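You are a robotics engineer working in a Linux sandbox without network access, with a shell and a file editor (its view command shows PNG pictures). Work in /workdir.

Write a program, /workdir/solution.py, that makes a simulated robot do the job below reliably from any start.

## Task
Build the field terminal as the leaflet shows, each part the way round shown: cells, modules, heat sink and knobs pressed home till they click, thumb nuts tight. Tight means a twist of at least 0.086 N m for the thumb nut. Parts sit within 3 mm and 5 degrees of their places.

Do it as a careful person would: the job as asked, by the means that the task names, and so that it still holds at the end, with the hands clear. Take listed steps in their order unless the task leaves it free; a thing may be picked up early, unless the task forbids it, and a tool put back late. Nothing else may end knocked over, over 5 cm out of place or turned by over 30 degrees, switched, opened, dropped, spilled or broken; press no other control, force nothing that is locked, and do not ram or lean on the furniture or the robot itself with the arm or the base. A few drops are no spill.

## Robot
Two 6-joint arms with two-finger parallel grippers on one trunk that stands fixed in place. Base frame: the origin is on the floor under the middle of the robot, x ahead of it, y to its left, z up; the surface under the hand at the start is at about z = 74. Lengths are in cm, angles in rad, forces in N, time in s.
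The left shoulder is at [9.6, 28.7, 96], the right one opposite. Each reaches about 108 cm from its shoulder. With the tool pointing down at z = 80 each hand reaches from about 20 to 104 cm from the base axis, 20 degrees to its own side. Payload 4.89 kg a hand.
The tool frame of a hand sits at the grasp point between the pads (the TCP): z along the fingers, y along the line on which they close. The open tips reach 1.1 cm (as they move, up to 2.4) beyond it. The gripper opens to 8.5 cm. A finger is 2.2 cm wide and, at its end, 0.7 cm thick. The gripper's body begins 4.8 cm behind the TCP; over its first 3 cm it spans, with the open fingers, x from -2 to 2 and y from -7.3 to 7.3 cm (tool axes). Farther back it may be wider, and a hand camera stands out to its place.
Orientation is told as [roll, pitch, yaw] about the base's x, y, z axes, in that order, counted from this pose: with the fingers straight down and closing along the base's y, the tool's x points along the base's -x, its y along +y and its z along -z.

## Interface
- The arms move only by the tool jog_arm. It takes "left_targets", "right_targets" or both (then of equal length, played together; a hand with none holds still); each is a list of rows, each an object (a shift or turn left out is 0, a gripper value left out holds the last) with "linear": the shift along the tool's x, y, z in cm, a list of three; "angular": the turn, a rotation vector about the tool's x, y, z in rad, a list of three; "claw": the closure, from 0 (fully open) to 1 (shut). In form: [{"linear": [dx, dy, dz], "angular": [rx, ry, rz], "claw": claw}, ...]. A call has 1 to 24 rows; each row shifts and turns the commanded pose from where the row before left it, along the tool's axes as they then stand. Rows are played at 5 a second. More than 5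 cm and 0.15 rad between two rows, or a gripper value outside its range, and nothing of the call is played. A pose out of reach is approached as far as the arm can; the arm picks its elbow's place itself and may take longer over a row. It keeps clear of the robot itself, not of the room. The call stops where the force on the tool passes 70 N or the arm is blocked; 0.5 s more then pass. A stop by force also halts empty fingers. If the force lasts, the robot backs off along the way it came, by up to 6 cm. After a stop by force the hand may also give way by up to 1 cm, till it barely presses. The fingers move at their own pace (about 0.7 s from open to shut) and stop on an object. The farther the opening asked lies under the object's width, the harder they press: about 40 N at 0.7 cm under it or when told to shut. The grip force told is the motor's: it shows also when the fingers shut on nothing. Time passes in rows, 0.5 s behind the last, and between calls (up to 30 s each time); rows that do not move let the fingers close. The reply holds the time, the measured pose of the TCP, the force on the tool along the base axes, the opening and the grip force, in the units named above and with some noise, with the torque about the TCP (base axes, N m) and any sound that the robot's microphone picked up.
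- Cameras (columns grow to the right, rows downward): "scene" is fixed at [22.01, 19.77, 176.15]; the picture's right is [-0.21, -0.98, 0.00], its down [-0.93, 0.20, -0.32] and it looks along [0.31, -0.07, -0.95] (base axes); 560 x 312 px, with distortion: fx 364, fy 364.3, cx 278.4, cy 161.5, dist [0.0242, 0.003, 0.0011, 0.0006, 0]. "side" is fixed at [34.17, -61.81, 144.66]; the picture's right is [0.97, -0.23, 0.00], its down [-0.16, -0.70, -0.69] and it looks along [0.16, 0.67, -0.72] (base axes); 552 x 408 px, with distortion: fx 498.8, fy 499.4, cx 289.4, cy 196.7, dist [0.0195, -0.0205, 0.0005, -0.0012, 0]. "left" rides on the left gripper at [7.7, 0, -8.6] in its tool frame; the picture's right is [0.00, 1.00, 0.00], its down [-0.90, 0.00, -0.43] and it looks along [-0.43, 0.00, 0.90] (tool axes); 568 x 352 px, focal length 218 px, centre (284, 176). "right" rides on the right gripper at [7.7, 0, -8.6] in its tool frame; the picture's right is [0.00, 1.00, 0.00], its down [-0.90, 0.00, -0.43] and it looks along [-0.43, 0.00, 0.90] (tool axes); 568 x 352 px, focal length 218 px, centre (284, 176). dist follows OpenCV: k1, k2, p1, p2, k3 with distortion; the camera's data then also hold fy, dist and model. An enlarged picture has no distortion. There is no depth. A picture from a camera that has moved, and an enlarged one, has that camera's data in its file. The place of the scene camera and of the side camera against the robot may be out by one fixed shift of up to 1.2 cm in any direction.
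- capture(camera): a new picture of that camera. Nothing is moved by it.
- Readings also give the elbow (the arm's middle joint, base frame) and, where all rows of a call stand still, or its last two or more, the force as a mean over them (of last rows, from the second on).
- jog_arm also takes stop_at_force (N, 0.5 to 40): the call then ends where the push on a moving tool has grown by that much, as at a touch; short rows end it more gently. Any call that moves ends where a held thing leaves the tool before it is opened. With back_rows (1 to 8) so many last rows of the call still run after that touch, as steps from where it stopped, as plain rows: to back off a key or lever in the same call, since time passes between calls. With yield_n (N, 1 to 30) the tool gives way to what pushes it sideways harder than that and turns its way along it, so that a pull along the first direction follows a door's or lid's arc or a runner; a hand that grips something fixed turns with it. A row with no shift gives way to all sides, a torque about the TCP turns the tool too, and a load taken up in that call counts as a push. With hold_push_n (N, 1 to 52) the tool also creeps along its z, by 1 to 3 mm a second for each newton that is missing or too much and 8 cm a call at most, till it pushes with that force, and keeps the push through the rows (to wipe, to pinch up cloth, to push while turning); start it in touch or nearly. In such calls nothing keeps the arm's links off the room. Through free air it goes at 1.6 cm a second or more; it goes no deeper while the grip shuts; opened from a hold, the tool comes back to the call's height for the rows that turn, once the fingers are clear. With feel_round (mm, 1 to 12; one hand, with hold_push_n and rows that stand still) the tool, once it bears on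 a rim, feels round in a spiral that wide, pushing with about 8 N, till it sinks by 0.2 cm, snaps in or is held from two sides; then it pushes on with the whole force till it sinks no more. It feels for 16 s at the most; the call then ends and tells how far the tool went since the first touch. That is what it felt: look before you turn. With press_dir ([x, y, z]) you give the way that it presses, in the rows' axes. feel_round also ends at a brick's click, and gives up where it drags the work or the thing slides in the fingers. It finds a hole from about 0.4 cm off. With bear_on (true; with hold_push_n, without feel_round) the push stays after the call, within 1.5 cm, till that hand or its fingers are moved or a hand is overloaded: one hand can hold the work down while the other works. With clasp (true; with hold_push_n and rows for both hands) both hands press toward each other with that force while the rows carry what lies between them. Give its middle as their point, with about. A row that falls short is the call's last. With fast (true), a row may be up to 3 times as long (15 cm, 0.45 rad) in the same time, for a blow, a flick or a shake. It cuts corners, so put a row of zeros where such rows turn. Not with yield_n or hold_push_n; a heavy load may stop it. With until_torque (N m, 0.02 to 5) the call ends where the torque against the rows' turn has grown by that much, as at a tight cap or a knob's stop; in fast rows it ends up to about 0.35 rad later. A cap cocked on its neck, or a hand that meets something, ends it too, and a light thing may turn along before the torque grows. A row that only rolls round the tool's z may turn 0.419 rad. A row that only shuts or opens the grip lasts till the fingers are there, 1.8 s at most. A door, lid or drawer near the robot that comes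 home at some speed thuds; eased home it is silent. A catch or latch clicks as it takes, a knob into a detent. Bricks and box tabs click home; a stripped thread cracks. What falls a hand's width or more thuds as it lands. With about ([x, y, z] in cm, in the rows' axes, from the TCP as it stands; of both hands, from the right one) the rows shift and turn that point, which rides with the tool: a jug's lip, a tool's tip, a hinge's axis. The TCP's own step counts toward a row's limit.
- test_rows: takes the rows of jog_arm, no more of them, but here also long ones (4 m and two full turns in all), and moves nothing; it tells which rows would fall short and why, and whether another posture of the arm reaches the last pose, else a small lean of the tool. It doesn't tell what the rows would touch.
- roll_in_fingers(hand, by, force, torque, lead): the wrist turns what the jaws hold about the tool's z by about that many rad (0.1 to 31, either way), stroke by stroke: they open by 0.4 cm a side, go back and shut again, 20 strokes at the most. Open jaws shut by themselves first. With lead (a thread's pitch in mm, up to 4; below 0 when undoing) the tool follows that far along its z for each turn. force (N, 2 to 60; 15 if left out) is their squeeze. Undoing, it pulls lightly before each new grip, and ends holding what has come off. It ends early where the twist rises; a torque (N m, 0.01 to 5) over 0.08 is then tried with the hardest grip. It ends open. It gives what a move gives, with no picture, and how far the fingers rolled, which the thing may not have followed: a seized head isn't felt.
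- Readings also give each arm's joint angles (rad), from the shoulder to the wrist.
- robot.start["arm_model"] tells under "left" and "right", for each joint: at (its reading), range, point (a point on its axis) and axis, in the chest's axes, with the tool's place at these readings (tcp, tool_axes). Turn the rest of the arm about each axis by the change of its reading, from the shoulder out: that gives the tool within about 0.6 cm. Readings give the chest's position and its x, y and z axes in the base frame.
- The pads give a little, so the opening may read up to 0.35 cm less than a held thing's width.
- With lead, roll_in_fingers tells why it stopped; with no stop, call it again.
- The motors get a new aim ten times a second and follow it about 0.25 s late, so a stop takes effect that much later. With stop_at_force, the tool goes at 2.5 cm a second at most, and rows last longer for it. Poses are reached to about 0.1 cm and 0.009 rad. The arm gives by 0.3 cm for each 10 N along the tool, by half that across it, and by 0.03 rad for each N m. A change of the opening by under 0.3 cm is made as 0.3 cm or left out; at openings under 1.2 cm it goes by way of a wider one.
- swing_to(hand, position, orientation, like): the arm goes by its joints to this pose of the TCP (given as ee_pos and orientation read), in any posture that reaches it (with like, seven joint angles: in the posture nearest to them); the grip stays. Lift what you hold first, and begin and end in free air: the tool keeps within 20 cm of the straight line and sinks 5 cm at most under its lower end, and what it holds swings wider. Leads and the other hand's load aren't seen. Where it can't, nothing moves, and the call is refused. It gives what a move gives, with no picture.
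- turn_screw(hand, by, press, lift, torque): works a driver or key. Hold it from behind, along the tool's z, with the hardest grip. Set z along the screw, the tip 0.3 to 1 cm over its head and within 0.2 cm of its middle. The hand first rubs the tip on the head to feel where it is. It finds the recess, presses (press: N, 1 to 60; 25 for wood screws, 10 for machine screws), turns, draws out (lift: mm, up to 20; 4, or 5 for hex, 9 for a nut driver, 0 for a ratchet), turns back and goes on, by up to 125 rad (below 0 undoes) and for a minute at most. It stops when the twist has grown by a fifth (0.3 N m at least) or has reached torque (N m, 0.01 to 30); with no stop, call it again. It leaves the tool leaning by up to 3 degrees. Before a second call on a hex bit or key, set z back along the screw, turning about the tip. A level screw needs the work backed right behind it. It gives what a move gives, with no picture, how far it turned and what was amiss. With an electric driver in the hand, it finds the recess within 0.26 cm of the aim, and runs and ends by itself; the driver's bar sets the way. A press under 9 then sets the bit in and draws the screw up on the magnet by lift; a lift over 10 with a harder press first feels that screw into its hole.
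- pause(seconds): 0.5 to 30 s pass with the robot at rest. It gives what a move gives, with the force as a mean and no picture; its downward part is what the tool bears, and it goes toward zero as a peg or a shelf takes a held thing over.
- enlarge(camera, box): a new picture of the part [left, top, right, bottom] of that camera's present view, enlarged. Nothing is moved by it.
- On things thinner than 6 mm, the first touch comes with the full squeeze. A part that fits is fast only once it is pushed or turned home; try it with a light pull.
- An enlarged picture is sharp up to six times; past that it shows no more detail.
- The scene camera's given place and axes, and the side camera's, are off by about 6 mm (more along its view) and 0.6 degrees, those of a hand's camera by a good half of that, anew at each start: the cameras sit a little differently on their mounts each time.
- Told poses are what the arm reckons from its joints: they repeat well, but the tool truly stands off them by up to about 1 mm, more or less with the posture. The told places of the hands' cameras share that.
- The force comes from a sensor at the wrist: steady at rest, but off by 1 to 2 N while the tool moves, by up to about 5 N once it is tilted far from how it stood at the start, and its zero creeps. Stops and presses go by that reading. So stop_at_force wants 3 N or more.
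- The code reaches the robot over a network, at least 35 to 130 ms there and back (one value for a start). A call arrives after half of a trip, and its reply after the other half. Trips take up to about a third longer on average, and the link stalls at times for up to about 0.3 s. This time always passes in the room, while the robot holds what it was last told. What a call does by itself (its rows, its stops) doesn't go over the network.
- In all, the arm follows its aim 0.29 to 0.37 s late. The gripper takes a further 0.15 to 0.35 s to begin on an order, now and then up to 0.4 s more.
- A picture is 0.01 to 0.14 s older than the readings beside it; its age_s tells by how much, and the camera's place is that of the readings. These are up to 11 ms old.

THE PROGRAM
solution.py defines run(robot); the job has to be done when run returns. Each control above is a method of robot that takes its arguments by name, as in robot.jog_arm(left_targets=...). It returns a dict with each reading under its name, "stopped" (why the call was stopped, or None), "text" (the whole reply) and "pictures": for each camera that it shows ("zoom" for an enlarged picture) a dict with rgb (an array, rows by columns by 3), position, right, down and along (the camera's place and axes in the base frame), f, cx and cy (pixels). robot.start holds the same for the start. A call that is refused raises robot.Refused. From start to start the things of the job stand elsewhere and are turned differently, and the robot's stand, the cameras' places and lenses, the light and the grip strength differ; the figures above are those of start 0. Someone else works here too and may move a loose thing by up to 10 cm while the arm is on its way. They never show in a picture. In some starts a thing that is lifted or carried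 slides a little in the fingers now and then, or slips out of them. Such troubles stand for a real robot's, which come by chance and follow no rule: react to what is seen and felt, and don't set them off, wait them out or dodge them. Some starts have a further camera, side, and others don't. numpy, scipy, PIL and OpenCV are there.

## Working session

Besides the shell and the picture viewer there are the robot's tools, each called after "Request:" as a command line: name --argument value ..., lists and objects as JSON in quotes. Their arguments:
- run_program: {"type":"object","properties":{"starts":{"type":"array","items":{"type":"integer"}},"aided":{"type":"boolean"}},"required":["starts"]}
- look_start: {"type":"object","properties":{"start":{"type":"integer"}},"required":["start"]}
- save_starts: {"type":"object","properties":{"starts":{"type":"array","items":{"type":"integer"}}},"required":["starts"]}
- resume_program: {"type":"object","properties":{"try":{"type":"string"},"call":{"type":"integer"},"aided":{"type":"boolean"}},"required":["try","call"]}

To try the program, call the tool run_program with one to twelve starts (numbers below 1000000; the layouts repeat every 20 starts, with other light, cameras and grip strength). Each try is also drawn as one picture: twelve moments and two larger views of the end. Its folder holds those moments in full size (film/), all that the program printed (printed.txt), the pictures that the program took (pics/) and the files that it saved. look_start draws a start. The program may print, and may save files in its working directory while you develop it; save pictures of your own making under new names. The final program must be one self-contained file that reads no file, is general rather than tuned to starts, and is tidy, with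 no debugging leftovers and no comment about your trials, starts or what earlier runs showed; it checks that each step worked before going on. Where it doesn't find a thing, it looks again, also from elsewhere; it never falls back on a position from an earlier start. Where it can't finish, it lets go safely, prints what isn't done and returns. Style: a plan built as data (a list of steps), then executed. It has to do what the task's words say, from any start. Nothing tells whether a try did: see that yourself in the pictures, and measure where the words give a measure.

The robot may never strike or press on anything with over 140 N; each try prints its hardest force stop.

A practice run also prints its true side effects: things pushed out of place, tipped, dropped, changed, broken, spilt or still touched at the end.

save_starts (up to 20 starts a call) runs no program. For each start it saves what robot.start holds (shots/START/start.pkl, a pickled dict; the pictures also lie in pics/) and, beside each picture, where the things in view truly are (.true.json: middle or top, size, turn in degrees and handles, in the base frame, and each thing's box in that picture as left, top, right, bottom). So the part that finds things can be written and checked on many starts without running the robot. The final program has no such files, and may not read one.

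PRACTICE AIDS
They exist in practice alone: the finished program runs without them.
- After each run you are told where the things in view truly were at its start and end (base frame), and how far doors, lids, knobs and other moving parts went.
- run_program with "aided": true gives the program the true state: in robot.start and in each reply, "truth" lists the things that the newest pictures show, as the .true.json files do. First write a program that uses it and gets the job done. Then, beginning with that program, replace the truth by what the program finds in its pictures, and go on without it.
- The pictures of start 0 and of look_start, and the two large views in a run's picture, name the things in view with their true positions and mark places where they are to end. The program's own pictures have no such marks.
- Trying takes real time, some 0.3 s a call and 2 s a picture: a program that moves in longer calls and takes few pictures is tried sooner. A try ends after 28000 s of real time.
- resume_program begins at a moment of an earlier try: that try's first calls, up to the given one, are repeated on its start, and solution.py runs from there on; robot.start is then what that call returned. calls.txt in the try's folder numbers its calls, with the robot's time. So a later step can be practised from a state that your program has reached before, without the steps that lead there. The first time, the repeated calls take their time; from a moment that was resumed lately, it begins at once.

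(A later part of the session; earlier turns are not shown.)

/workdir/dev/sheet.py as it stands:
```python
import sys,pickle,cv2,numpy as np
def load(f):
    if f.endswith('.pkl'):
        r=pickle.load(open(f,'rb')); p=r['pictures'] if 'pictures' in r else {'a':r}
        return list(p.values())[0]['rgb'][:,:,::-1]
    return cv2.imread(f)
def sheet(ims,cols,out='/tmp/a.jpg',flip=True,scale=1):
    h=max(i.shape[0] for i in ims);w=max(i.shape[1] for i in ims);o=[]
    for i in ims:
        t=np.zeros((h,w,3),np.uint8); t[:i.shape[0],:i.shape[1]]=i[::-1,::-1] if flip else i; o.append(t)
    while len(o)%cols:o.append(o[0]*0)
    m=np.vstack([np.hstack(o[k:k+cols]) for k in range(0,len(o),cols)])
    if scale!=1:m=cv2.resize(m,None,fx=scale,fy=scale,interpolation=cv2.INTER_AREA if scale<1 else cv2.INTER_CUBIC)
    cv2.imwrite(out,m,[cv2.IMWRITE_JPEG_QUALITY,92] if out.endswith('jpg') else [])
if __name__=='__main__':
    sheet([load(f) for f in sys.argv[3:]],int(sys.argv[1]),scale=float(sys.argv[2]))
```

View /tmp/b.jpg

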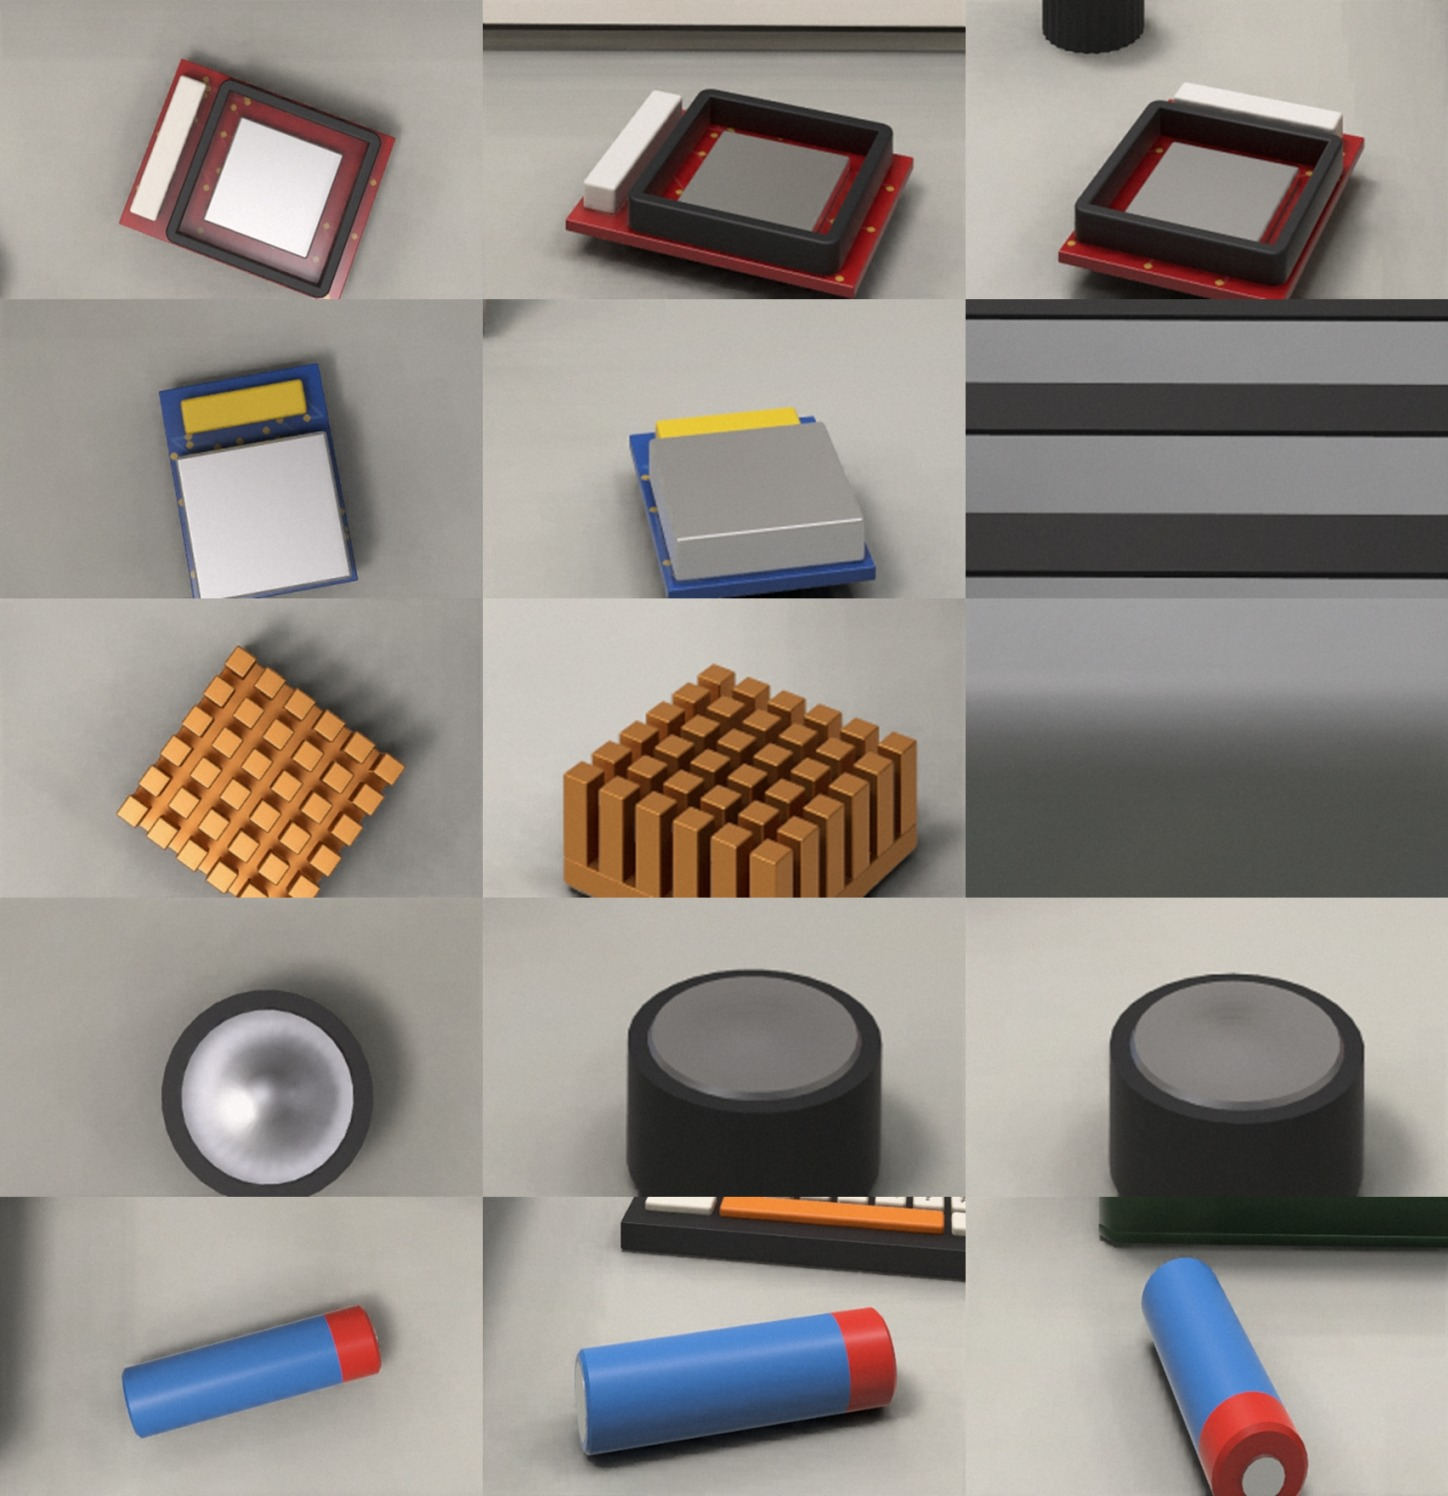

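View /tmp/a.jpg

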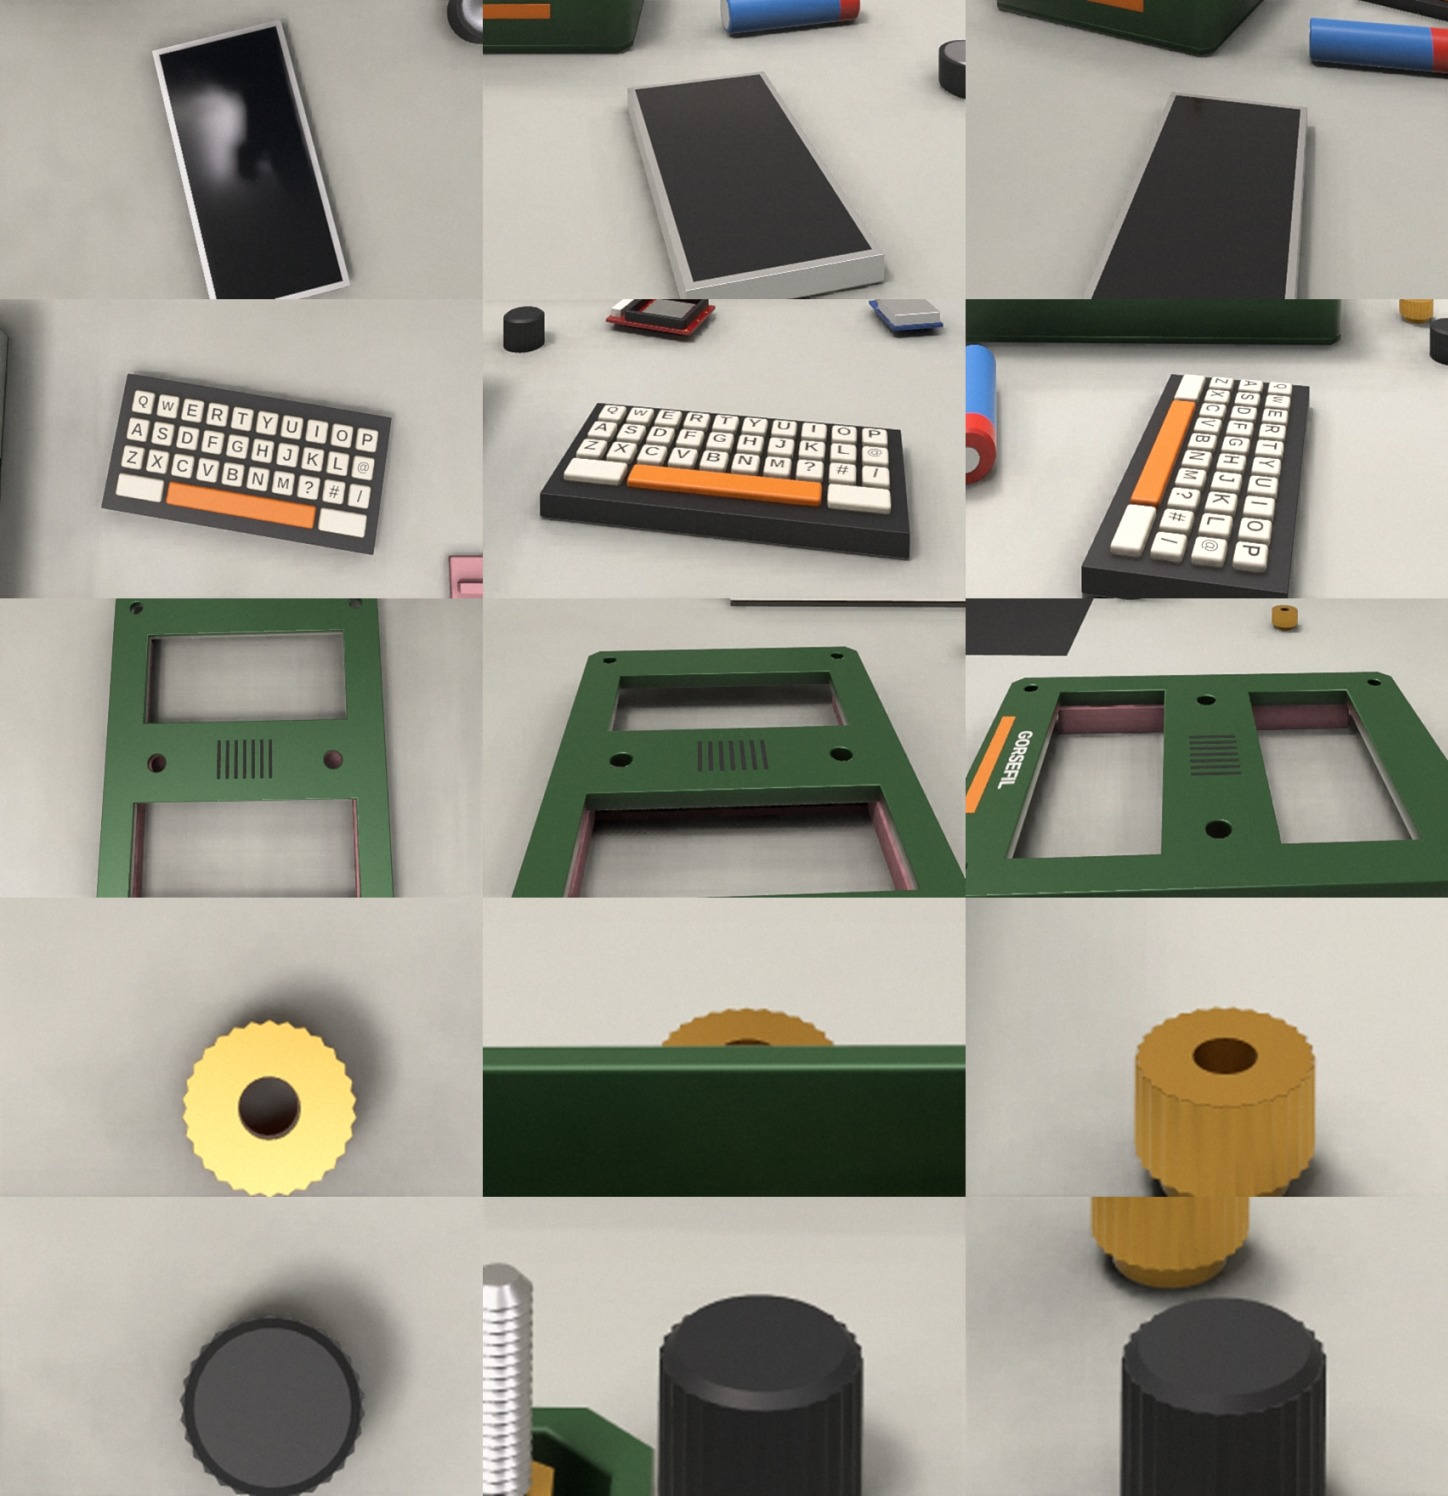

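```bash
cd /workdir; cat > dev/tri.py <<'E'
import pickle,numpy as np
from scipy.optimize import least_squares
from scipy.spatial.transform import Rotation as Rot
def cam(f): return list(pickle.load(open(f,'rb'))['pictures'].values())[0]
D='runs/003_start0/'
def b(x,y):
    x/=1.2;y/=1.2;k=int(y//352)*2+int(x//568); return cam(D+f'case0_{k}.pkl'),568-x%568,352-y%352
def a(x,y):
    k=int(y//352)*3+int(x//568); return cam(D+f'case{1+k//6}_{k%6}.pkl'),568-x%568,352-y%352
pts={'studBL':[b(166,70),a(175,21),a(386,716)],'studBR':[b(1233,73),a(995,25),a(1052,910)],
'hexBL':[b(189,105),a(181,85),a(376,775)],'postBLo':[b(174,147),a(161,117),a(344,783)],
'procBL':[b(305,249),a(249,239),a(289,919)],'procFL':[b(305,394),a(237,331),a(172,919)],'procBR':[b(512,249),a(425,239),a(331,1045)],
'radBR':[b(1075,252),a(899,240),a(878,982)],'radFL':[b(962,397),a(811,333),a(736,903)],
'shaftL':[b(254,675),a(1361,90),a(1432,745)],'shaftR':[b(1147,675),a(373,445),a(299,1189)],
'ring':[b(543,651),a(1589,229),a(308,1183)],'encL':[b(332,635),a(1410,203),a(1459,917)],
'redFB':[b(1079,1044),a(1461,528),a(1465,1284)],'redFF':[b(1079,1183),a(1479,637),a(1353,1284)],'redBB':[b(1074,860),a(1438,392),a(1623,1284)],
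'clip':[b(373,979),a(886,484)],'clip2':[b(1022,1034),a(1414,524),a(1490,1240)],'studFL':[a(680,581),a(777,1064)],'studFR':[a(1624,583),a(1251,1257)],
'rimBL':[b(120,70),a(134,68),a(400,755)],'postML':[b(174,552),a(1302,91),a(1481,779)],'postMLf':[b(173,741),a(1269,208),a(1378,779)],
'white':[b(263,249),a(214,250),a(288,908)],'bar':[b(350,1072),a(855,592),a(838,1304)]}
def proj(c,d,P):
    R=np.array([c['right'],c['down'],c['along']]).T
    q=Rot.from_rotvec(d[3:]).as_matrix().T@(R.T@(P-c['position'])-d[:3])
    return np.array([c['cx']+c['f']*q[0]/q[2],c['cy']+c['f']*q[1]/q[2]])
N=list(pts)
def res(x):
    o=[]
    for i,n in enumerate(N):
        for c,u,v in pts[n]: o+=list(proj(c,x[:6],x[6+3*i:9+3*i])-[u,v])
    return np.r_[o,x[:3]/0.3,x[3:6]/0.006]
s=least_squares(res,np.r_[np.zeros(6),np.tile([58,5,76],len(N))],loss='soft_l1');x=s.x
print(x[:6],np.std(s.fun))
P={n:x[6+3*i:9+3*i] for i,n in enumerate(N)}
C=np.mean([P[k] for k in('studBL','studBR','studFL','studFR')],0);print(C)
for n,p in P.items(): print(n,np.round([-(p[1]-C[1]),p[0]-C[0],p[2]-74],2))
E
python3 dev/tri.py
```

```text
[ 0.17940099  0.54662718 -0.11460146 -0.00322653  0.00320178 -0.00411224] 4.889232943412564
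[58.51003008  5.45061845 79.00692362]
studBL [-5.47  7.75  4.99]
studBR [5.45 7.76 5.01]
hexBL [-5.49  7.73  3.5 ]
postBLo [-5.83  7.21  3.08]
procBL [-4.09  6.02  0.94]
procFL [-4.03  3.55  0.95]
procBR [-0.57  6.01  1.  ]
radBR [3.74 6.02 1.  ]
radFL [1.82 3.58 0.91]
shaftL [-4.13 -0.01  5.06]
shaftR [ 4.09 -0.    5.11]
ring [-0.01  0.27  0.99]
encL [-3.57  0.55  1.36]
redFB [ 3.64 -5.06  2.13]
redFF [ 3.61 -7.21  2.08]
redBB [ 3.61 -2.13  2.14]
clip [-2.82 -4.13  1.6 ]
clip2 [ 2.71 -4.86  2.25]
studFL [-5.45 -7.76  4.98]
studFR [ 5.47 -7.75  5.05]
rimBL [-6.61  8.57  3.28]
postML [-5.79  1.82  3.16]
postMLf [-5.75 -1.09  3.17]
white [-4.85  6.12  0.57]
bar [-3.29 -5.87  0.68]
```

```bash
cd /workdir; cat > dev/p1_geom.py <<'E'
import numpy as np
import cv2
from scipy.spatial.transform import Rotation

# ----------------------------------------------------------------------------
# Poses: 4 x 4 matrices, lengths in cm
# ----------------------------------------------------------------------------

TABLE = 74.0
DOWN = np.diag([-1.0, 1.0, -1.0, 1.0])


def shift(x=0.0, y=0.0, z=0.0):
    pose = np.eye(4)
    pose[:3, 3] = x, y, z
    return pose


def turn(x=0.0, y=0.0, z=0.0):
    pose = np.eye(4)
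    pose[:3, :3] = cv2.Rodrigues(np.array([x, y, z], float))[0]
    return pose


def twist(six):
    return shift(*six[:3]) @ turn(*six[3:])


def inv(pose):
    out = np.eye(4)
    out[:3, :3] = pose[:3, :3].T
    out[:3, 3] = -pose[:3, :3].T @ pose[:3, 3]
    return out


def apply(pose, points):
    return np.asarray(points, float) @ pose[:3, :3].T + pose[:3, 3]


def rotvec(pose):
    return Rotation.from_matrix(pose[:3, :3]).as_rotvec()


def heading(pose):
    return np.arctan2(pose[1, 0], pose[0, 0])


def wrap(angle, period=2 * np.pi):
    return (angle + period / 2) % period - period / 2


def on_table(x, y, yaw, lift=0.0):
    return shift(x, y, TABLE + lift) @ turn(z=yaw)


def unit(v):
    return v / np.maximum(np.linalg.norm(v, axis=-1, keepdims=True), 1e-9)


# ----------------------------------------------------------------------------
# Shapes: every thing is a list of coloured convex prisms
# ----------------------------------------------------------------------------

class Prism:
    """A convex solid between two polygons. A shiny one has no steady brightness;
    one without a colour only hides what lies behind it."""

    def __init__(self, lower, upper, colour=None, shiny=False, traced=True):
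        n = len(lower)
        self.corners = np.vstack([lower, upper])
        self.colour = np.array(colour if colour is not None else (np.nan,) * 3, float)
        self.shiny, self.traced = shiny, traced and colour is not None
        self.middle = self.corners.mean(0)
        self.radius = np.linalg.norm(self.corners - self.middle, axis=1).max()
        i = np.arange(n)
        j = (i + 1) % n
        cap = np.cross(lower[1] - lower[0], lower[2] - lower[1])
        normals = unit(np.vstack([np.cross(lower[j] - lower, upper - lower), cap, cap]))
        anchors = np.vstack([lower, lower[0], upper[0]])
        self.normals = normals * np.sign(((anchors - self.middle) * normals).sum(1))[:, None]
        self.offsets = (self.normals * anchors).sum(1)
        self.edges = np.vstack([np.c_[i, j, i, i * 0 + n], np.c_[i + n, j + n, i, i * 0 + n + 1],
                                np.c_[j, j + n, i, j]])

    def moved(self, pose):
        n = len(self.corners) // 2
        corners = apply(pose, self.corners)
        colour = None if np.isnan(self.colour[0]) else self.colour
        return Prism(corners[:n], corners[n:], colour, self.shiny, self.traced)


def prism(outline, z0, z1, colour=None, top=None, **more):
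    top = outline if top is None else top
    return Prism(np.c_[outline, np.full(len(outline), z0)], np.c_[top, np.full(len(top), z1)], colour, **more)


def rectangle(x, y, w, d, bevel=0.0):
    w, d = w / 2, d / 2
    if not bevel:
        return np.array([(w, -d), (w, d), (-w, d), (-w, -d)]) + (x, y)
    half = [(w, bevel - d), (w, d - bevel), (w - bevel, d), (bevel - w, d)]
    return np.vstack([half, -np.array(half)]) + (x, y)


def circle(x, y, diameter, n=32):
    angles = np.arange(n) * 2 * np.pi / n
    radius = diameter / (1 + np.cos(np.pi / n))
    return np.c_[x + radius * np.cos(angles), y + radius * np.sin(angles)]


def box(x, y, w, d, z0, z1, colour=None, **more):
    return prism(rectangle(x, y, w, d), z0, z1, colour, **more)


def disc(x, y, diameter, z0, z1, colour=None, top=None, n=32, **more):
    return prism(circle(x, y, diameter, n), z0, z1, colour, circle(x, y, top or diameter, n), **more)


def wall(outer, inner, z0, z1, colour, **more):
    n = len(outer)
    return [prism(np.array([outer[i], outer[(i + 1) % n], inner[(i + 1) % n], inner[i]]), z0, z1, colour, **more)
            for i in range(n)]


def frame(x, y, w, d, thick, z0, z1, colour, **more):
    return wall(rectangle(x, y, w, d), rectangle(x, y, w - 2 * thick, d - 2 * thick), z0, z1, colour, **more)


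def cast(scene, origin, rays):
    """First hits of unit rays in a scene of (prisms, pose): distance, colour, shininess and owner."""
    n = len(rays)
    far, colour = np.full(n, np.inf), np.tile(BENCH, (n, 1))
    shiny, owner = np.zeros(n, bool), np.full(n, -1)
    for index, (solids, pose) in enumerate(scene):
        eye, local = apply(inv(pose), origin), rays @ pose[:3, :3]
        for solid in solids:
            to = solid.middle - eye
            near = np.flatnonzero(to @ to - (local @ to) ** 2 < solid.radius ** 2)
            if not len(near):
                continue
            slope = local[near] @ solid.normals.T
            t = (solid.offsets - solid.normals @ eye) / np.where(np.abs(slope) < 1e-9, 1e-9, slope)
            enter = np.where(slope <= -1e-9, t, 0.0).max(1)
            leave = np.where(slope > -1e-9, t, np.inf).min(1)
            hit = (enter < leave) & (enter < far[near])
            near = near[hit]
            far[near], colour[near], shiny[near], owner[near] = enter[hit], solid.colour, solid.shiny, index
    return far, colour, shiny, owner


def outline_points(solids, eye, spacing):
    """Points along the outlines of the solids as seen from the eye, with the direction
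    of each edge and the direction across it that leads off the solid."""
    starts, ends, middles = [], [], []
    for solid in solids:
        if solid.traced:
            front = solid.normals @ eye > solid.offsets
            edges = solid.edges[front[solid.edges[:, 2]] != front[solid.edges[:, 3]]]
            starts.append(solid.corners[edges[:, 0]])
            ends.append(solid.corners[edges[:, 1]])
            middles.append(np.tile(solid.middle, (len(edges), 1)))
    starts, ends, middles = np.vstack(starts), np.vstack(ends), np.vstack(middles)
    lengths = np.linalg.norm(ends - starts, axis=1)
    counts = np.where(lengths > 0.06, np.maximum(np.round(lengths / spacing), 1), 0).astype(int)
    which = np.repeat(np.arange(len(counts)), counts)
    share = (np.arange(len(which)) - (np.cumsum(counts) - counts)[which] + 0.5) / counts[which]
    points = starts[which] + (ends - starts)[which] * share[:, None]
    along = unit((ends - starts)[which])
    across = unit(np.cross(along, points - eye))
    across *= np.sign((across * (points - middles[which])).sum(1))[:, None]
    return points, along, across


BENCH = np.array([170.0, 170.0, 163.0])
E
cat > dev/p2_models.py <<'E'
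GREEN, BOARD, CREAM, SLATE = (45, 80, 45), (35, 42, 38), (185, 175, 155), (100, 104, 112)
BLACK, WHITE, STEEL, RED = (42, 42, 43), (220, 215, 205), (160, 160, 160), (175, 40, 38)
YELLOW, BLUE, NAVY, ORANGE = (200, 165, 40), (65, 120, 195), (38, 70, 125), (225, 120, 40)
BRASS, COPPER, CRIMSON = (190, 135, 45), (175, 110, 45), (125, 28, 30)
SIDES = [(1, 1), (-1, 1), (-1, -1), (1, -1)]


def case_shape(p):
    F = p['floor']
    solids = wall(rectangle(0, 0, p['W'], p['D'], p['bev']), rectangle(0, 0, p['W'] - 0.5, p['D'] - 0.5, p['bev'] - .15), 0.1, p['H'], GREEN)
    solids += [box(0, 0, 12.4, 16.8, 0, F, BOARD, traced=False)]
    solids += frame(p['pu'], p['pv'], p['pw'], p['pd'], p['pt'], F, p['ph'], CREAM)
    solids += frame(p['ru'], p['rv'], p['rw'], p['rd'], p['pt'], F, p['ph'], CREAM)
    solids += [box(p['wu'], p['pv'], p['ww'], p['wd'], F, F + .02, WHITE), box(p['ru'], p['yv'], p['yw'], p['yd'], F, F + .02, YELLOW)]
    solids += wall(circle(0, p['sv'], p['so'], 24), circle(0, p['sv'], p['si'], 24), F, p['sh'], SLATE)
    for v in (p['c1'], p['c2']):
        solids += [box(0, v, 2 * p['ci'], p['bw'], F, p['bh'], CREAM)]
        solids += [box(s * (p['ci'] + p['co']) / 2, v, p['co'] - p['ci'], p['cw'], F, p['ch'], c) for s, c in ((1, RED), (-1, BLACK))]
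        solids += [box(a * p['ku'], v + b * (p['ki'] + p['ko']) / 2, p['kw'], p['ko'] - p['ki'], F, p['kh'], CREAM) for a, b in SIDES]
    for v in (p['dv'], p['kv']):
        for a, b in SIDES:
            x, y, w, t = p['qx'], p['qy'], p['qw'], p['qt']
            solids += [box(a * (x - w / 2), v + b * (y - w / 2), w, w, F, p['qs'], SLATE),
                       box(a * (x - t / 2), v + b * (y - w / 2), t, w, p['qs'], p['qh'], SLATE),
                       box(a * (x - w / 2), v + b * (y - t / 2), w, t, p['qs'], p['qh'], SLATE)]
    for a, b in SIDES:
        x, y = a * p['tu'], b * p['tv']
        solids += [disc(x, y, 0.85, F, p['hh'], (120, 80, 25), n=6, traced=False), disc(x, y, p['td'], p['hh'], p['th'] - .15, STEEL, n=16, shiny=True),
                   disc(x, y, p['td'], p['th'] - .15, p['th'], STEEL, top=p['td'] - .2, n=16, shiny=True)]
    for a in (-1, 1):
        x, y = a * p['eu'], p['ev']
        solids += [box(x, y, p['ew'], p['ew'], F, p['eh'], STEEL, shiny=True), disc(x, y, p['ed'], p['eh'], p['et'] - .15, STEEL, n=16, shiny=True),
                   disc(x, y, p['ed'], p['et'] - .15, p['et'], STEEL, top=p['ed'] - .2, n=16, shiny=True)]
    return solids
CASE_P = dict(floor=0.56, W=13.1, D=17.5, bev=0.5, H=3.5, pu=-2.3, pv=4.8, pw=3.5, pd=2.48, pt=0.2, ph=0.97, ru=2.8, rv=4.8, rw=1.9, rd=2.48,
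              wu=-4.7, ww=0.3, wd=2.6, yv=6.7, yw=1.85, yd=0.3, sv=0.27, so=3.1, si=2.7, sh=0.99, c1=-3.2, c2=-6.15, ci=3.33, co=3.62, bw=0.8, bh=0.68, cw=2.1, ch=2.1,
              ku=2.45, ki=0.95, ko=1.2, kw=0.8, kh=1.6, dv=4.15, kv=-4.15, qx=5.8, qy=3.05, qw=0.8, qt=0.3, qs=2.7, qh=3.1, tu=5.47, tv=7.75, hh=3.5, td=0.5, th=5.0,
              eu=4.1, ev=0.0, ew=1.1, eh=1.36, ed=0.6, et=5.1)
E
cat > dev/p3_see.py <<'E'
# ----------------------------------------------------------------------------
# Pictures, and fitting shapes to the edges in them
# ----------------------------------------------------------------------------

class View:
    """One picture of a hand camera. `mount` corrects the camera's told place."""

    def __init__(self, picture, mount=np.eye(4), clutter=()):
        self.rgb = picture['rgb']
        self.f, self.centre = picture['f'], np.array([picture['cx'], picture['cy']]) - 0.5
        self.size = np.array(self.rgb.shape[1::-1])
        self.told = shift(*picture['position'])
        axes = np.c_[picture['right'], picture['down'], picture['along']]
        self.told[:3, :3] = Rotation.from_matrix(axes).as_matrix()
        self.pose = self.told @ mount
        self.clutter = list(clutter)
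        self.blurs = {}

    def pixels(self, points):
        return self.centre + self.f * points[..., :2] / np.maximum(points[..., 2:], 0.1)

    def project(self, points):
        return self.pixels(apply(inv(self.pose), points))

    def rays(self, pixels):
        flat = (np.asarray(pixels, float) - self.centre) / self.f
        return unit(np.c_[flat, np.ones(len(flat))]) @ self.pose[:3, :3].T

    def at_height(self, pixels, z):
        rays = self.rays(pixels)
        return self.pose[:3, 3] + rays * (z - self.pose[2, 3]) / np.minimum(rays[:, 2:], -1e-3)

    def inside(self, pixels, margin=0):
        return ((pixels >= margin) & (pixels <= self.size - 1 - margin)).all(-1)

    def sample(self, pixels, blur=0.7):
        blur = round(blur * 2) / 2 + 0.2
        if blur not in self.blurs:
            self.blurs[blur] = cv2.GaussianBlur(self.rgb.astype(np.float32), (0, 0), blur)
        return lookup(self.blurs[blur], pixels)


def lookup(image, pixels):
    flat = np.asarray(pixels, np.float32).reshape(-1, 2)
    grid = np.zeros((len(flat) // 1024 + 1, 1024, 2), np.float32)
    grid.reshape(-1, 2)[:len(flat)] = flat
    values = cv2.remap(image, grid, None, cv2.INTER_LINEAR, borderMode=cv2.BORDER_REPLICATE)
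    return values.reshape(-1, 3)[:len(flat)].reshape(*pixels.shape[:-1], 3)


class Edges:
    """The edges of a shape that a view should show, with the change of colour across each."""

    def __init__(self, view, solids, pose, spacing, around=()):
        origin = view.pose[:3, 3]
        points, along, across = outline_points(solids, apply(inv(pose), origin), spacing)
        keep = view.inside(view.project(apply(pose, points)), 3)
        points, along, across = points[keep], along[keep], across[keep]
        scene = [(solids, pose)] + list(around) + view.clutter
        sides = apply(pose, np.vstack([points - 0.03 * across, points + 0.03 * across])) - origin
        far, colour, shiny, owner = (a.reshape(2, len(points), *a.shape[1:]) for a in cast(scene, origin, unit(sides)))
        distance = np.linalg.norm(sides[:len(points)], axis=1)
        change = colour[1] - colour[0]
        keep = (owner[0] == 0) & (np.abs(far[0] - distance) < 0.6) & (far[1] > distance - 0.05)
        keep &= np.nan_to_num(np.linalg.norm(change, axis=1)) > 30
        self.view, self.points, self.along, self.across = view, points[keep], along[keep], across[keep]
        self.change, self.shiny = unit(change[keep]), shiny.any(0)[keep]

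    def lay(self, to_camera):
        """Pixels, unit normals in the picture and pixels per cm."""
        points = apply(to_camera, self.points)
        pixels = self.view.pixels(points)
        along = unit(self.view.pixels(apply(to_camera, self.points + 0.01 * self.along)) - pixels)
        normals = np.c_[-along[:, 1], along[:, 0]]
        across = self.view.pixels(apply(to_camera, self.points + 0.01 * self.across)) - pixels
        return pixels, normals * np.sign((normals * across).sum(1))[:, None], self.view.f / points[:, 2]

    def strength(self, steps):
        """How well steps of colour (edges along the first axis) suit the edges."""
        signed = np.einsum('n...c,nc->n...', steps, self.change)
        shiny = self.shiny.reshape(-1, *[1] * (signed.ndim - 1))
        return np.where(shiny, np.linalg.norm(steps, axis=-1), signed)

    def search(self, to_camera, reach):
        """Looks across each edge, up to `reach` cm, for the step of colour that suits it."""
        pixels, self.normals, self.scale = self.lay(to_camera)
        stride = np.maximum(reach * self.scale / 12, 0.25)
        offsets = stride[:, None] * np.arange(-14, 15)
        line = pixels[:, None] + offsets[..., None] * self.normals[:, None]
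        side = self.normals[:, None, ::-1] * (1, -1) * np.maximum(stride, 1.0)[:, None, None]
        blur = max(0.5, 0.7 * np.median(stride))
        profile = sum(self.view.sample(line + k * side, blur) for k in (-1, 0, 1)) / 3
        steps = (profile[:, 2:] - profile[:, :-2]) * np.maximum(1.0 / stride, 1.0)[:, None, None]
        strength = self.strength(steps)
        inner = strength[:, 1:-1]
        peaks = (inner >= strength[:, :-2]) & (inner > strength[:, 2:]) & (inner > 6)
        merit = peaks * np.sqrt(np.maximum(inner, 0)) * np.exp(-0.5 * (np.arange(-12, 13) / 8) ** 2)
        best, rows = merit.argmax(1), np.arange(len(pixels))
        a, b, c = (strength[rows, best + k] for k in range(3))
        offset = (best - 12 + 0.5 * (a - c) / np.minimum(a - 2 * b + c, -1e-6)) * stride
        self.found = pixels + offset[:, None] * self.normals
        self.weight = peaks.any(1) * np.clip(b / 30, 0, 1) * self.view.inside(self.found, 2)

    def misses(self, to_camera):
        pixels = self.view.pixels(apply(to_camera, self.points))
        return ((pixels - self.found) * self.normals).sum(1) / self.scale


def solve(groups, place, x, prior, spread, reaches):
    """Adjusts the parameters x till the edges lie on those of the pictures. `place(x, view)` gives the
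    shape's pose before the camera. Returns x and the share of the edges that were met."""
    groups = [g for g in groups if len(g.points)]
    if not groups:
        return x, 0.0

    def misses(x):
        return np.concatenate([g.misses(place(x, g.view)) for g in groups])

    for reach in reaches:
        for g in groups:
            g.search(place(x, g.view), reach)
        weight = np.concatenate([g.weight for g in groups])
        noise = np.hypot(0.4 / np.concatenate([g.scale for g in groups]), 0.012)
        base = misses(x)
        slopes = np.array([misses(x + step) - base for step in 1e-4 * np.eye(len(x))]).T / 1e-4
        step = np.zeros(len(x))
        for width in np.linspace(0.8, 0.25, 6) * reach:
            miss = base + slopes @ step
            trust = weight / (1 + (miss / np.maximum(width, 1.5 * noise)) ** 2) ** 2 / (3 * noise) ** 2
            normal = slopes.T @ (slopes * trust[:, None]) + np.diag(spread ** -2.0)
            step -= np.linalg.solve(normal, slopes.T @ (trust * miss) + (x + step - prior) / spread ** 2)
        x = x + step
    return x, float(np.mean((weight > 0.2) & (np.abs(misses(x)) < 2 * noise + 0.01)))
E
cat > dev/lib.py <<'E'
import pickle,glob,os
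_d=os.path.dirname(os.path.abspath(__file__))
for _f in sorted(glob.glob(_d+'/p[1-4]_*.py')): exec(compile(open(_f).read(),_f,'exec'))
np.set_printoptions(precision=3,suppress=True,linewidth=170)
from sheet import sheet
def pic(f): return list(pickle.load(open(f,'rb'))['pictures'].values())[0]
def draw(view,solids,pose,spacing=0.1,around=(),s=1):
    e=Edges(view,solids,pose,spacing,around); im=cv2.resize(view.rgb[:,:,::-1],None,fx=s,fy=s,interpolation=cv2.INTER_CUBIC)
    for p in view.project(apply(pose,e.points)): cv2.circle(im,tuple(np.round(((p+.5)*s-.5)*16).astype(int)),10,(255,0,255),-1,cv2.LINE_AA,4)
    return im
def fit_shape(build,P,free,pics,pose,mount=None,reaches=(.25,.15,.1,.06,.04,.04),spacing=.12,pose_sp=(1,1,1e-4,1e-4,1e-4,.2),psp=.15):
    "refines shape parameters, the pose and (if not given) the camera mount"
    P=dict(P); m=np.zeros(6) if mount is None else np.array(mount); P0=dict(P)
    for reach in reaches:
        S=build(P); V=np.vstack([s.corners for s in S]); dV=[]
        for k in free: dV.append((np.vstack([s.corners for s in build({**P,k:P[k]+1e-3})])-V)/1e-3)
        dV=np.array(dV).reshape(len(free),len(V),3); off=np.cumsum([0]+[len(s.corners) for s in S])
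        E=np.vstack([s.edges[:,:2]+o for s,o in zip(S,off) if s.traced]); A,Bv=V[E[:,0]],V[E[:,1]]-V[E[:,0]]
        rows=[];rs=[];ws=[]
        for pc in pics:
            v=View(pc,twist(m)); g=Edges(v,S,pose,spacing)
            if not len(g.points): continue
            T=inv(v.pose)@pose; g.search(T,reach); r=g.misses(T); pts=g.points.copy()
            t=np.clip(((pts[:,None]-A)*Bv).sum(2)/(Bv*Bv).sum(1),0,1); d=np.linalg.norm(A+t[...,None]*Bv-pts[:,None],axis=2); e=d.argmin(1); t=t[np.arange(len(e)),e][:,None]
            J=[]
            for i in range(6): J.append((g.misses(T@twist(1e-4*np.eye(6)[i]))-r)/1e-4)
            for i in range(6): J.append((g.misses(inv(v.told@twist(m+1e-4*np.eye(6)[i]))@pose)-r)/1e-4)
            for dv in dV:
                g.points=pts+1e-4*(dv[E[e,0]]*(1-t)+dv[E[e,1]]*t); J.append((g.misses(T)-r)/1e-4)
            rows.append(np.array(J).T);rs.append(r);ws.append(g.weight)
        J,r,w=np.vstack(rows),np.concatenate(rs),np.concatenate(ws)
        sp=np.r_[pose_sp,[.5,.5,.5,.01,.01,.01] if mount is None else [1e-5]*6,[psp]*len(free)]
        cur=np.r_[np.zeros(6),m if mount is None else np.zeros(6),[P[k]-P0[k] for k in free]]; st=np.zeros(len(sp))
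        for width in np.linspace(.8,.25,8)*reach:
            mi=r+J@st; tr=w/(1+(mi/max(width,.015))**2)**2/.03**2
            N=J.T@(J*tr[:,None])+np.diag(sp**-2.); st-=np.linalg.solve(N,J.T@(tr*mi)+(cur+st)/sp**2)
        pose=pose@twist(st[:6]); m=m+st[6:12]
        for k,d in zip(free,st[12:]): P[k]+=d
    sd=np.sqrt(np.diag(np.linalg.inv(N)))
    print('inl',np.mean((np.abs(mi)<.025)&(w>.2)).round(2),'mad',np.median(np.abs(mi[w>.2])).round(4),'mount',m,'pose',pose[:3,3],np.degrees(heading(pose)).round(2))
    print(', '.join(f'{k}={P[k]:.3f}'+('?' if s>.02 else '') for k,s in zip(free,sd[12:])))
    return P,pose,m
E
cat > /tmp/f.py <<'E'
import sys; sys.path.insert(0,'/workdir/dev')
from lib import *
pics=[pic(f) for f in sorted(glob.glob('/workdir/runs/003_start0/case?_?.pkl'))]
pose=on_table(58.5,5.47,-np.pi/2)
_,pose,m=fit_shape(case_shape,CASE_P,[],pics,pose,reaches=(.8,.6,.4,.3,.2,.1),spacing=.25)
P,pose,m=fit_shape(case_shape,CASE_P,list(CASE_P),pics,pose,reaches=(.8,.6,.4,.3,.2,.15,.1,.08,.06,.05,.04),spacing=.15,psp=.05)
S=case_shape(P)
sheet([draw(View(pics[k],twist(m)),S,pose) for k in (0,3,5,6,9,11,12,14,17)],3)
pickle.dump((P,pose,m),open('/tmp/case.pkl','wb'))
E
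time python3 /tmp/f.py
```

```text
inl 0.42 mad 0.0293 mount [ 0.259  0.483 -0.077 -0.006 -0.     0.   ] pose [58.507  5.478 74.   ] -90.2

inl 0.72 mad 0.0092 mount [ 0.262  0.468 -0.183 -0.006 -0.001  0.   ] pose [58.483  5.462 74.   ] -90.22
floor=1.027, W=13.175, D=17.577?, bev=0.472, H=3.485, pu=-2.300?, pv=4.761, pw=3.500?, pd=2.480?, pt=0.200?, ph=0.970?, ru=2.767, rv=4.800?, rw=1.900?, rd=2.480?, wu=-4.593, ww=0.313, wd=2.604?, yv=6.569, yw=1.818?, yd=0.312, sv=0.304, so=3.098, si=2.726, sh=1.065, c1=-3.129, c2=-6.246, ci=3.312, co=3.669, bw=0.800?, bh=0.680?, cw=2.013, ch=1.873, ku=2.425, ki=0.974, ko=1.257, kw=0.782, kh=1.606, dv=4.131, kv=-4.138, qx=5.787, qy=3.065, qw=0.795, qt=0.290, qs=2.650, qh=3.158, tu=5.494, tv=7.809, hh=3.530, td=0.511, th=5.050, eu=4.134, ev=-0.003, ew=1.165, eh=1.353, ed=0.614, et=5.116
real	0m35.565s
user	0m35.409s
sys	0m0.745s
```

View /tmp/a.jpg

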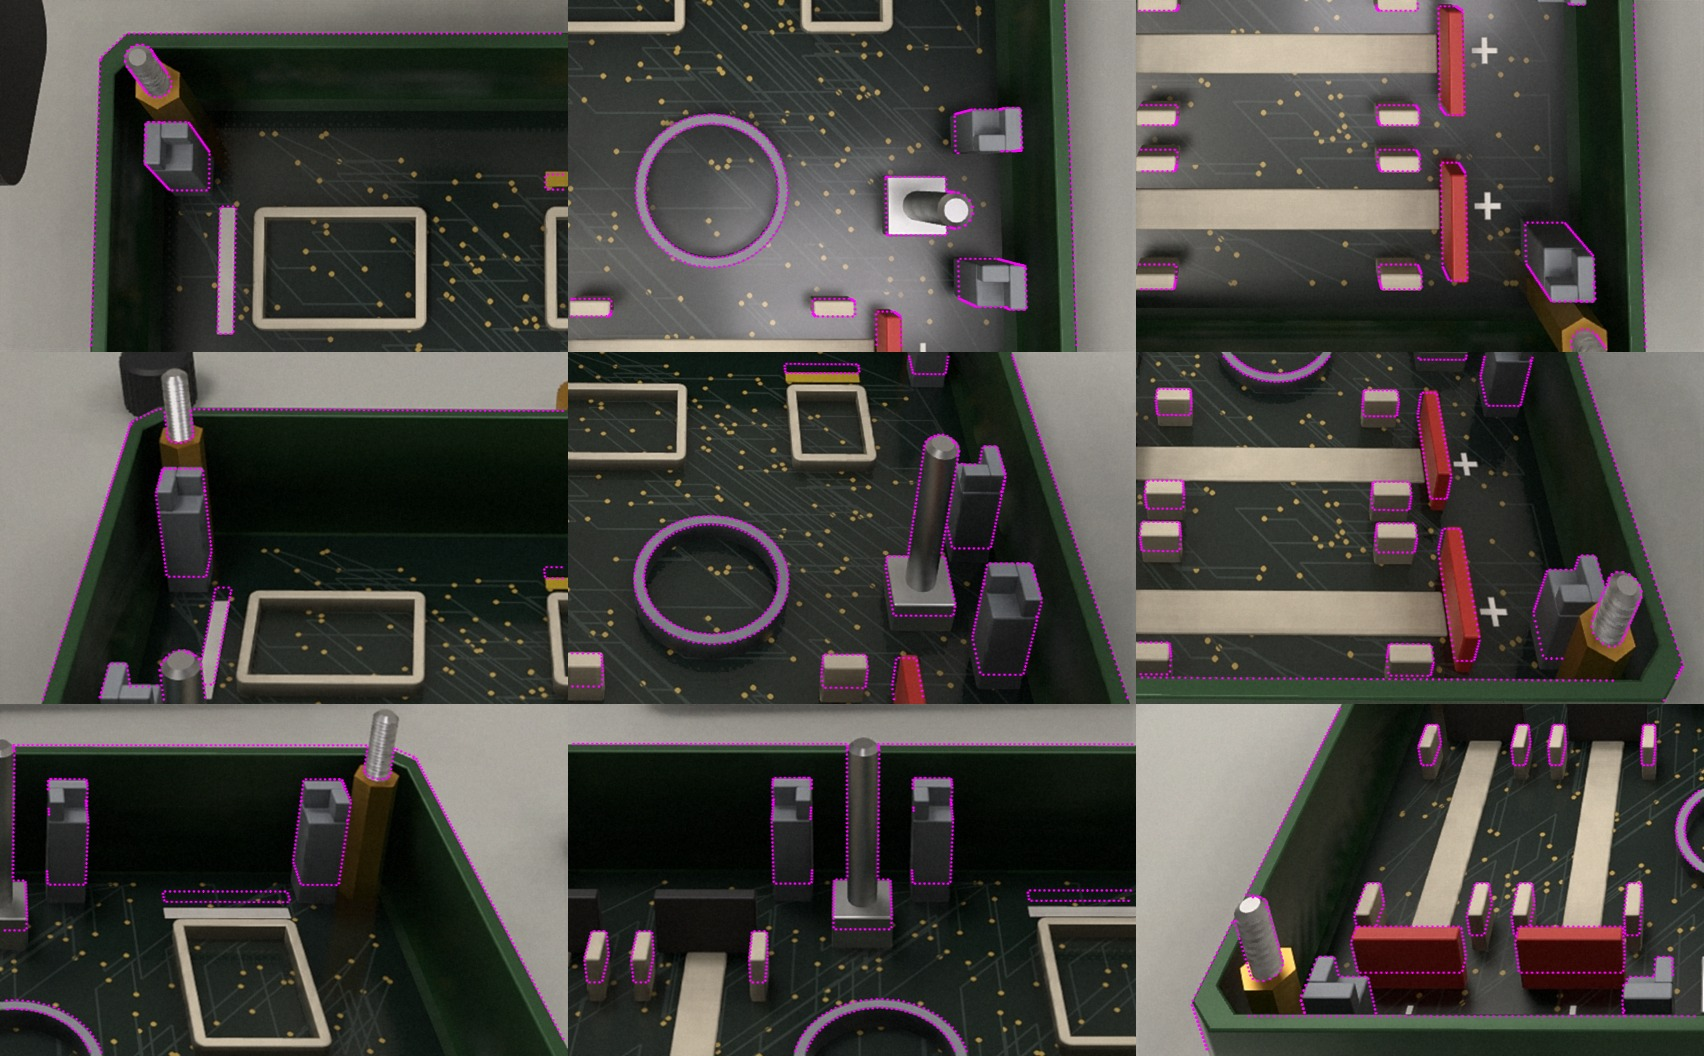

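```bash
cd /workdir; python3 - <<'E'
s=open('dev/p1_geom.py').read()
s=s.replace('''    """A convex solid between two polygons. A shiny one has no steady brightness;
    one without a colour only hides what lies behind it."""

    def __init__(self, lower, upper, colour=None, shiny=False, traced=True):''','''    """A convex solid between two polygons. A shiny one has no steady brightness; one without a
    colour only hides what lies behind it. `traced` and `foot` tell which edges are looked for."""

    def __init__(self, lower, upper, colour=None, shiny=False, traced=True, foot=False):''')
s=s.replace("self.shiny, self.traced = shiny, traced and colour is not None","self.shiny, self.traced, self.foot = shiny, traced and colour is not None, foot")
s=s.replace('''                                np.c_[j, j + n, i, j]])
''','''                                np.c_[j, j + n, i, j]])
        self.level = np.repeat([0, 1, 2], n)
''')
s=s.replace("self.shiny, self.traced)","self.shiny, self.traced, self.foot)")
s=s.replace('''            enter = np.where(slope <= -1e-9, t, 0.0).max(1)
''','''            entries = np.where(slope <= -1e-9, t, 0.0)
            enter = entries.max(1)
''')
s=s.replace('''            far[near], colour[near], shiny[near], owner[near] = enter[hit], solid.colour, solid.shiny, index
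''','''            light = 0.65 + 0.35 * np.maximum(solid.normals[entries[hit].argmax(1)] @ pose[2, :3], 0)
            colour[near] = light[:, None] * solid.colour
            far[near], shiny[near], owner[near] = enter[hit], solid.shiny, index
''')
s=s.replace('''            edges = solid.edges[front[solid.edges[:, 2]] != front[solid.edges[:, 3]]]
''','''            outline = front[solid.edges[:, 2]] != front[solid.edges[:, 3]]
            crease = ~outline & (solid.level == 1) & front[-1]
            chosen = crease | outline & (solid.foot | (solid.level > 0))
            edges = solid.edges[chosen]
''')
s=s.replace('''            middles.append(np.tile(solid.middle, (len(edges), 1)))
''','''            middles.append(np.where(crease[chosen, None], solid.top, solid.middle))
''')
s=s.replace("self.middle = self.corners.mean(0)","self.middle, self.top = self.corners.mean(0), upper.mean(0)")
open('dev/p1_geom.py','w').write(s)
s=open('dev/p2_models.py').read()
s=s.replace("floor=0.56","floor=0.6").replace("c1=-3.2, c2=-6.15","c1=-3.13, c2=-6.25").replace("ch=2.1","ch=2.0").replace("ph=0.97","ph=1.0")
open('dev/p2_models.py','w').write(s)
E
sed -i 's/reaches=(.8,.6,.4,.3,.2,.15,.1,.08,.06,.05,.04)/reaches=(.3,.2,.15,.1,.08,.06,.05,.04,.04)/; s/^P,pose,m=fit_shape(case_shape,CASE_P,list(CASE_P),pics,pose,/P,pose,m=fit_shape(case_shape,CASE_P,list(CASE_P),pics,pose,m0=m,/' /tmp/f.py
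sed -i 's/psp=.15):/psp=.15,m0=np.zeros(6)):/; s/m=np.zeros(6) if mount is None else np.array(mount); P0/m=m0 if mount is None else np.array(mount); P0/' dev/lib.py
sed -i 's/for k in (0,3,5,6,9,11,12,14,17)\],3)/for k in (0,5,6,11,12,17)],3)/' /tmp/f.py; time python3 /tmp/f.py
```

```text
inl 0.53 mad 0.0221 mount [ 0.275  0.483 -0.129 -0.006 -0.001 -0.001] pose [58.498  5.468 74.   ] -90.19

inl 0.76 mad 0.01 mount [ 0.269  0.447 -0.094 -0.007 -0.001 -0.001] pose [58.487  5.473 74.   ] -90.15
floor=0.580, W=13.100, D=17.509, bev=0.458, H=3.475, pu=-2.300, pv=4.803, pw=3.492, pd=2.486, pt=0.204, ph=0.943, ru=2.818, rv=4.804, rw=1.891, rd=2.484, wu=-4.657, ww=0.319, wd=2.623, yv=6.709, yw=1.830, yd=0.323, sv=0.298, so=3.092, si=2.702, sh=1.074, c1=-3.114, c2=-6.220, ci=3.374, co=3.634, bw=0.792, bh=0.663, cw=2.014, ch=1.933, ku=2.408, ki=0.966, ko=1.258, kw=0.781, kh=1.620, dv=4.108, kv=-4.125, qx=5.764, qy=3.054, qw=0.792, qt=0.291, qs=2.645, qh=3.152, tu=5.475, tv=7.777, hh=3.500?, td=0.509, th=4.992, eu=4.120, ev=-0.009, ew=1.175, eh=1.339, ed=0.609, et=5.111
real	0m39.135s
user	0m38.882s
sys	0m1.211s
```

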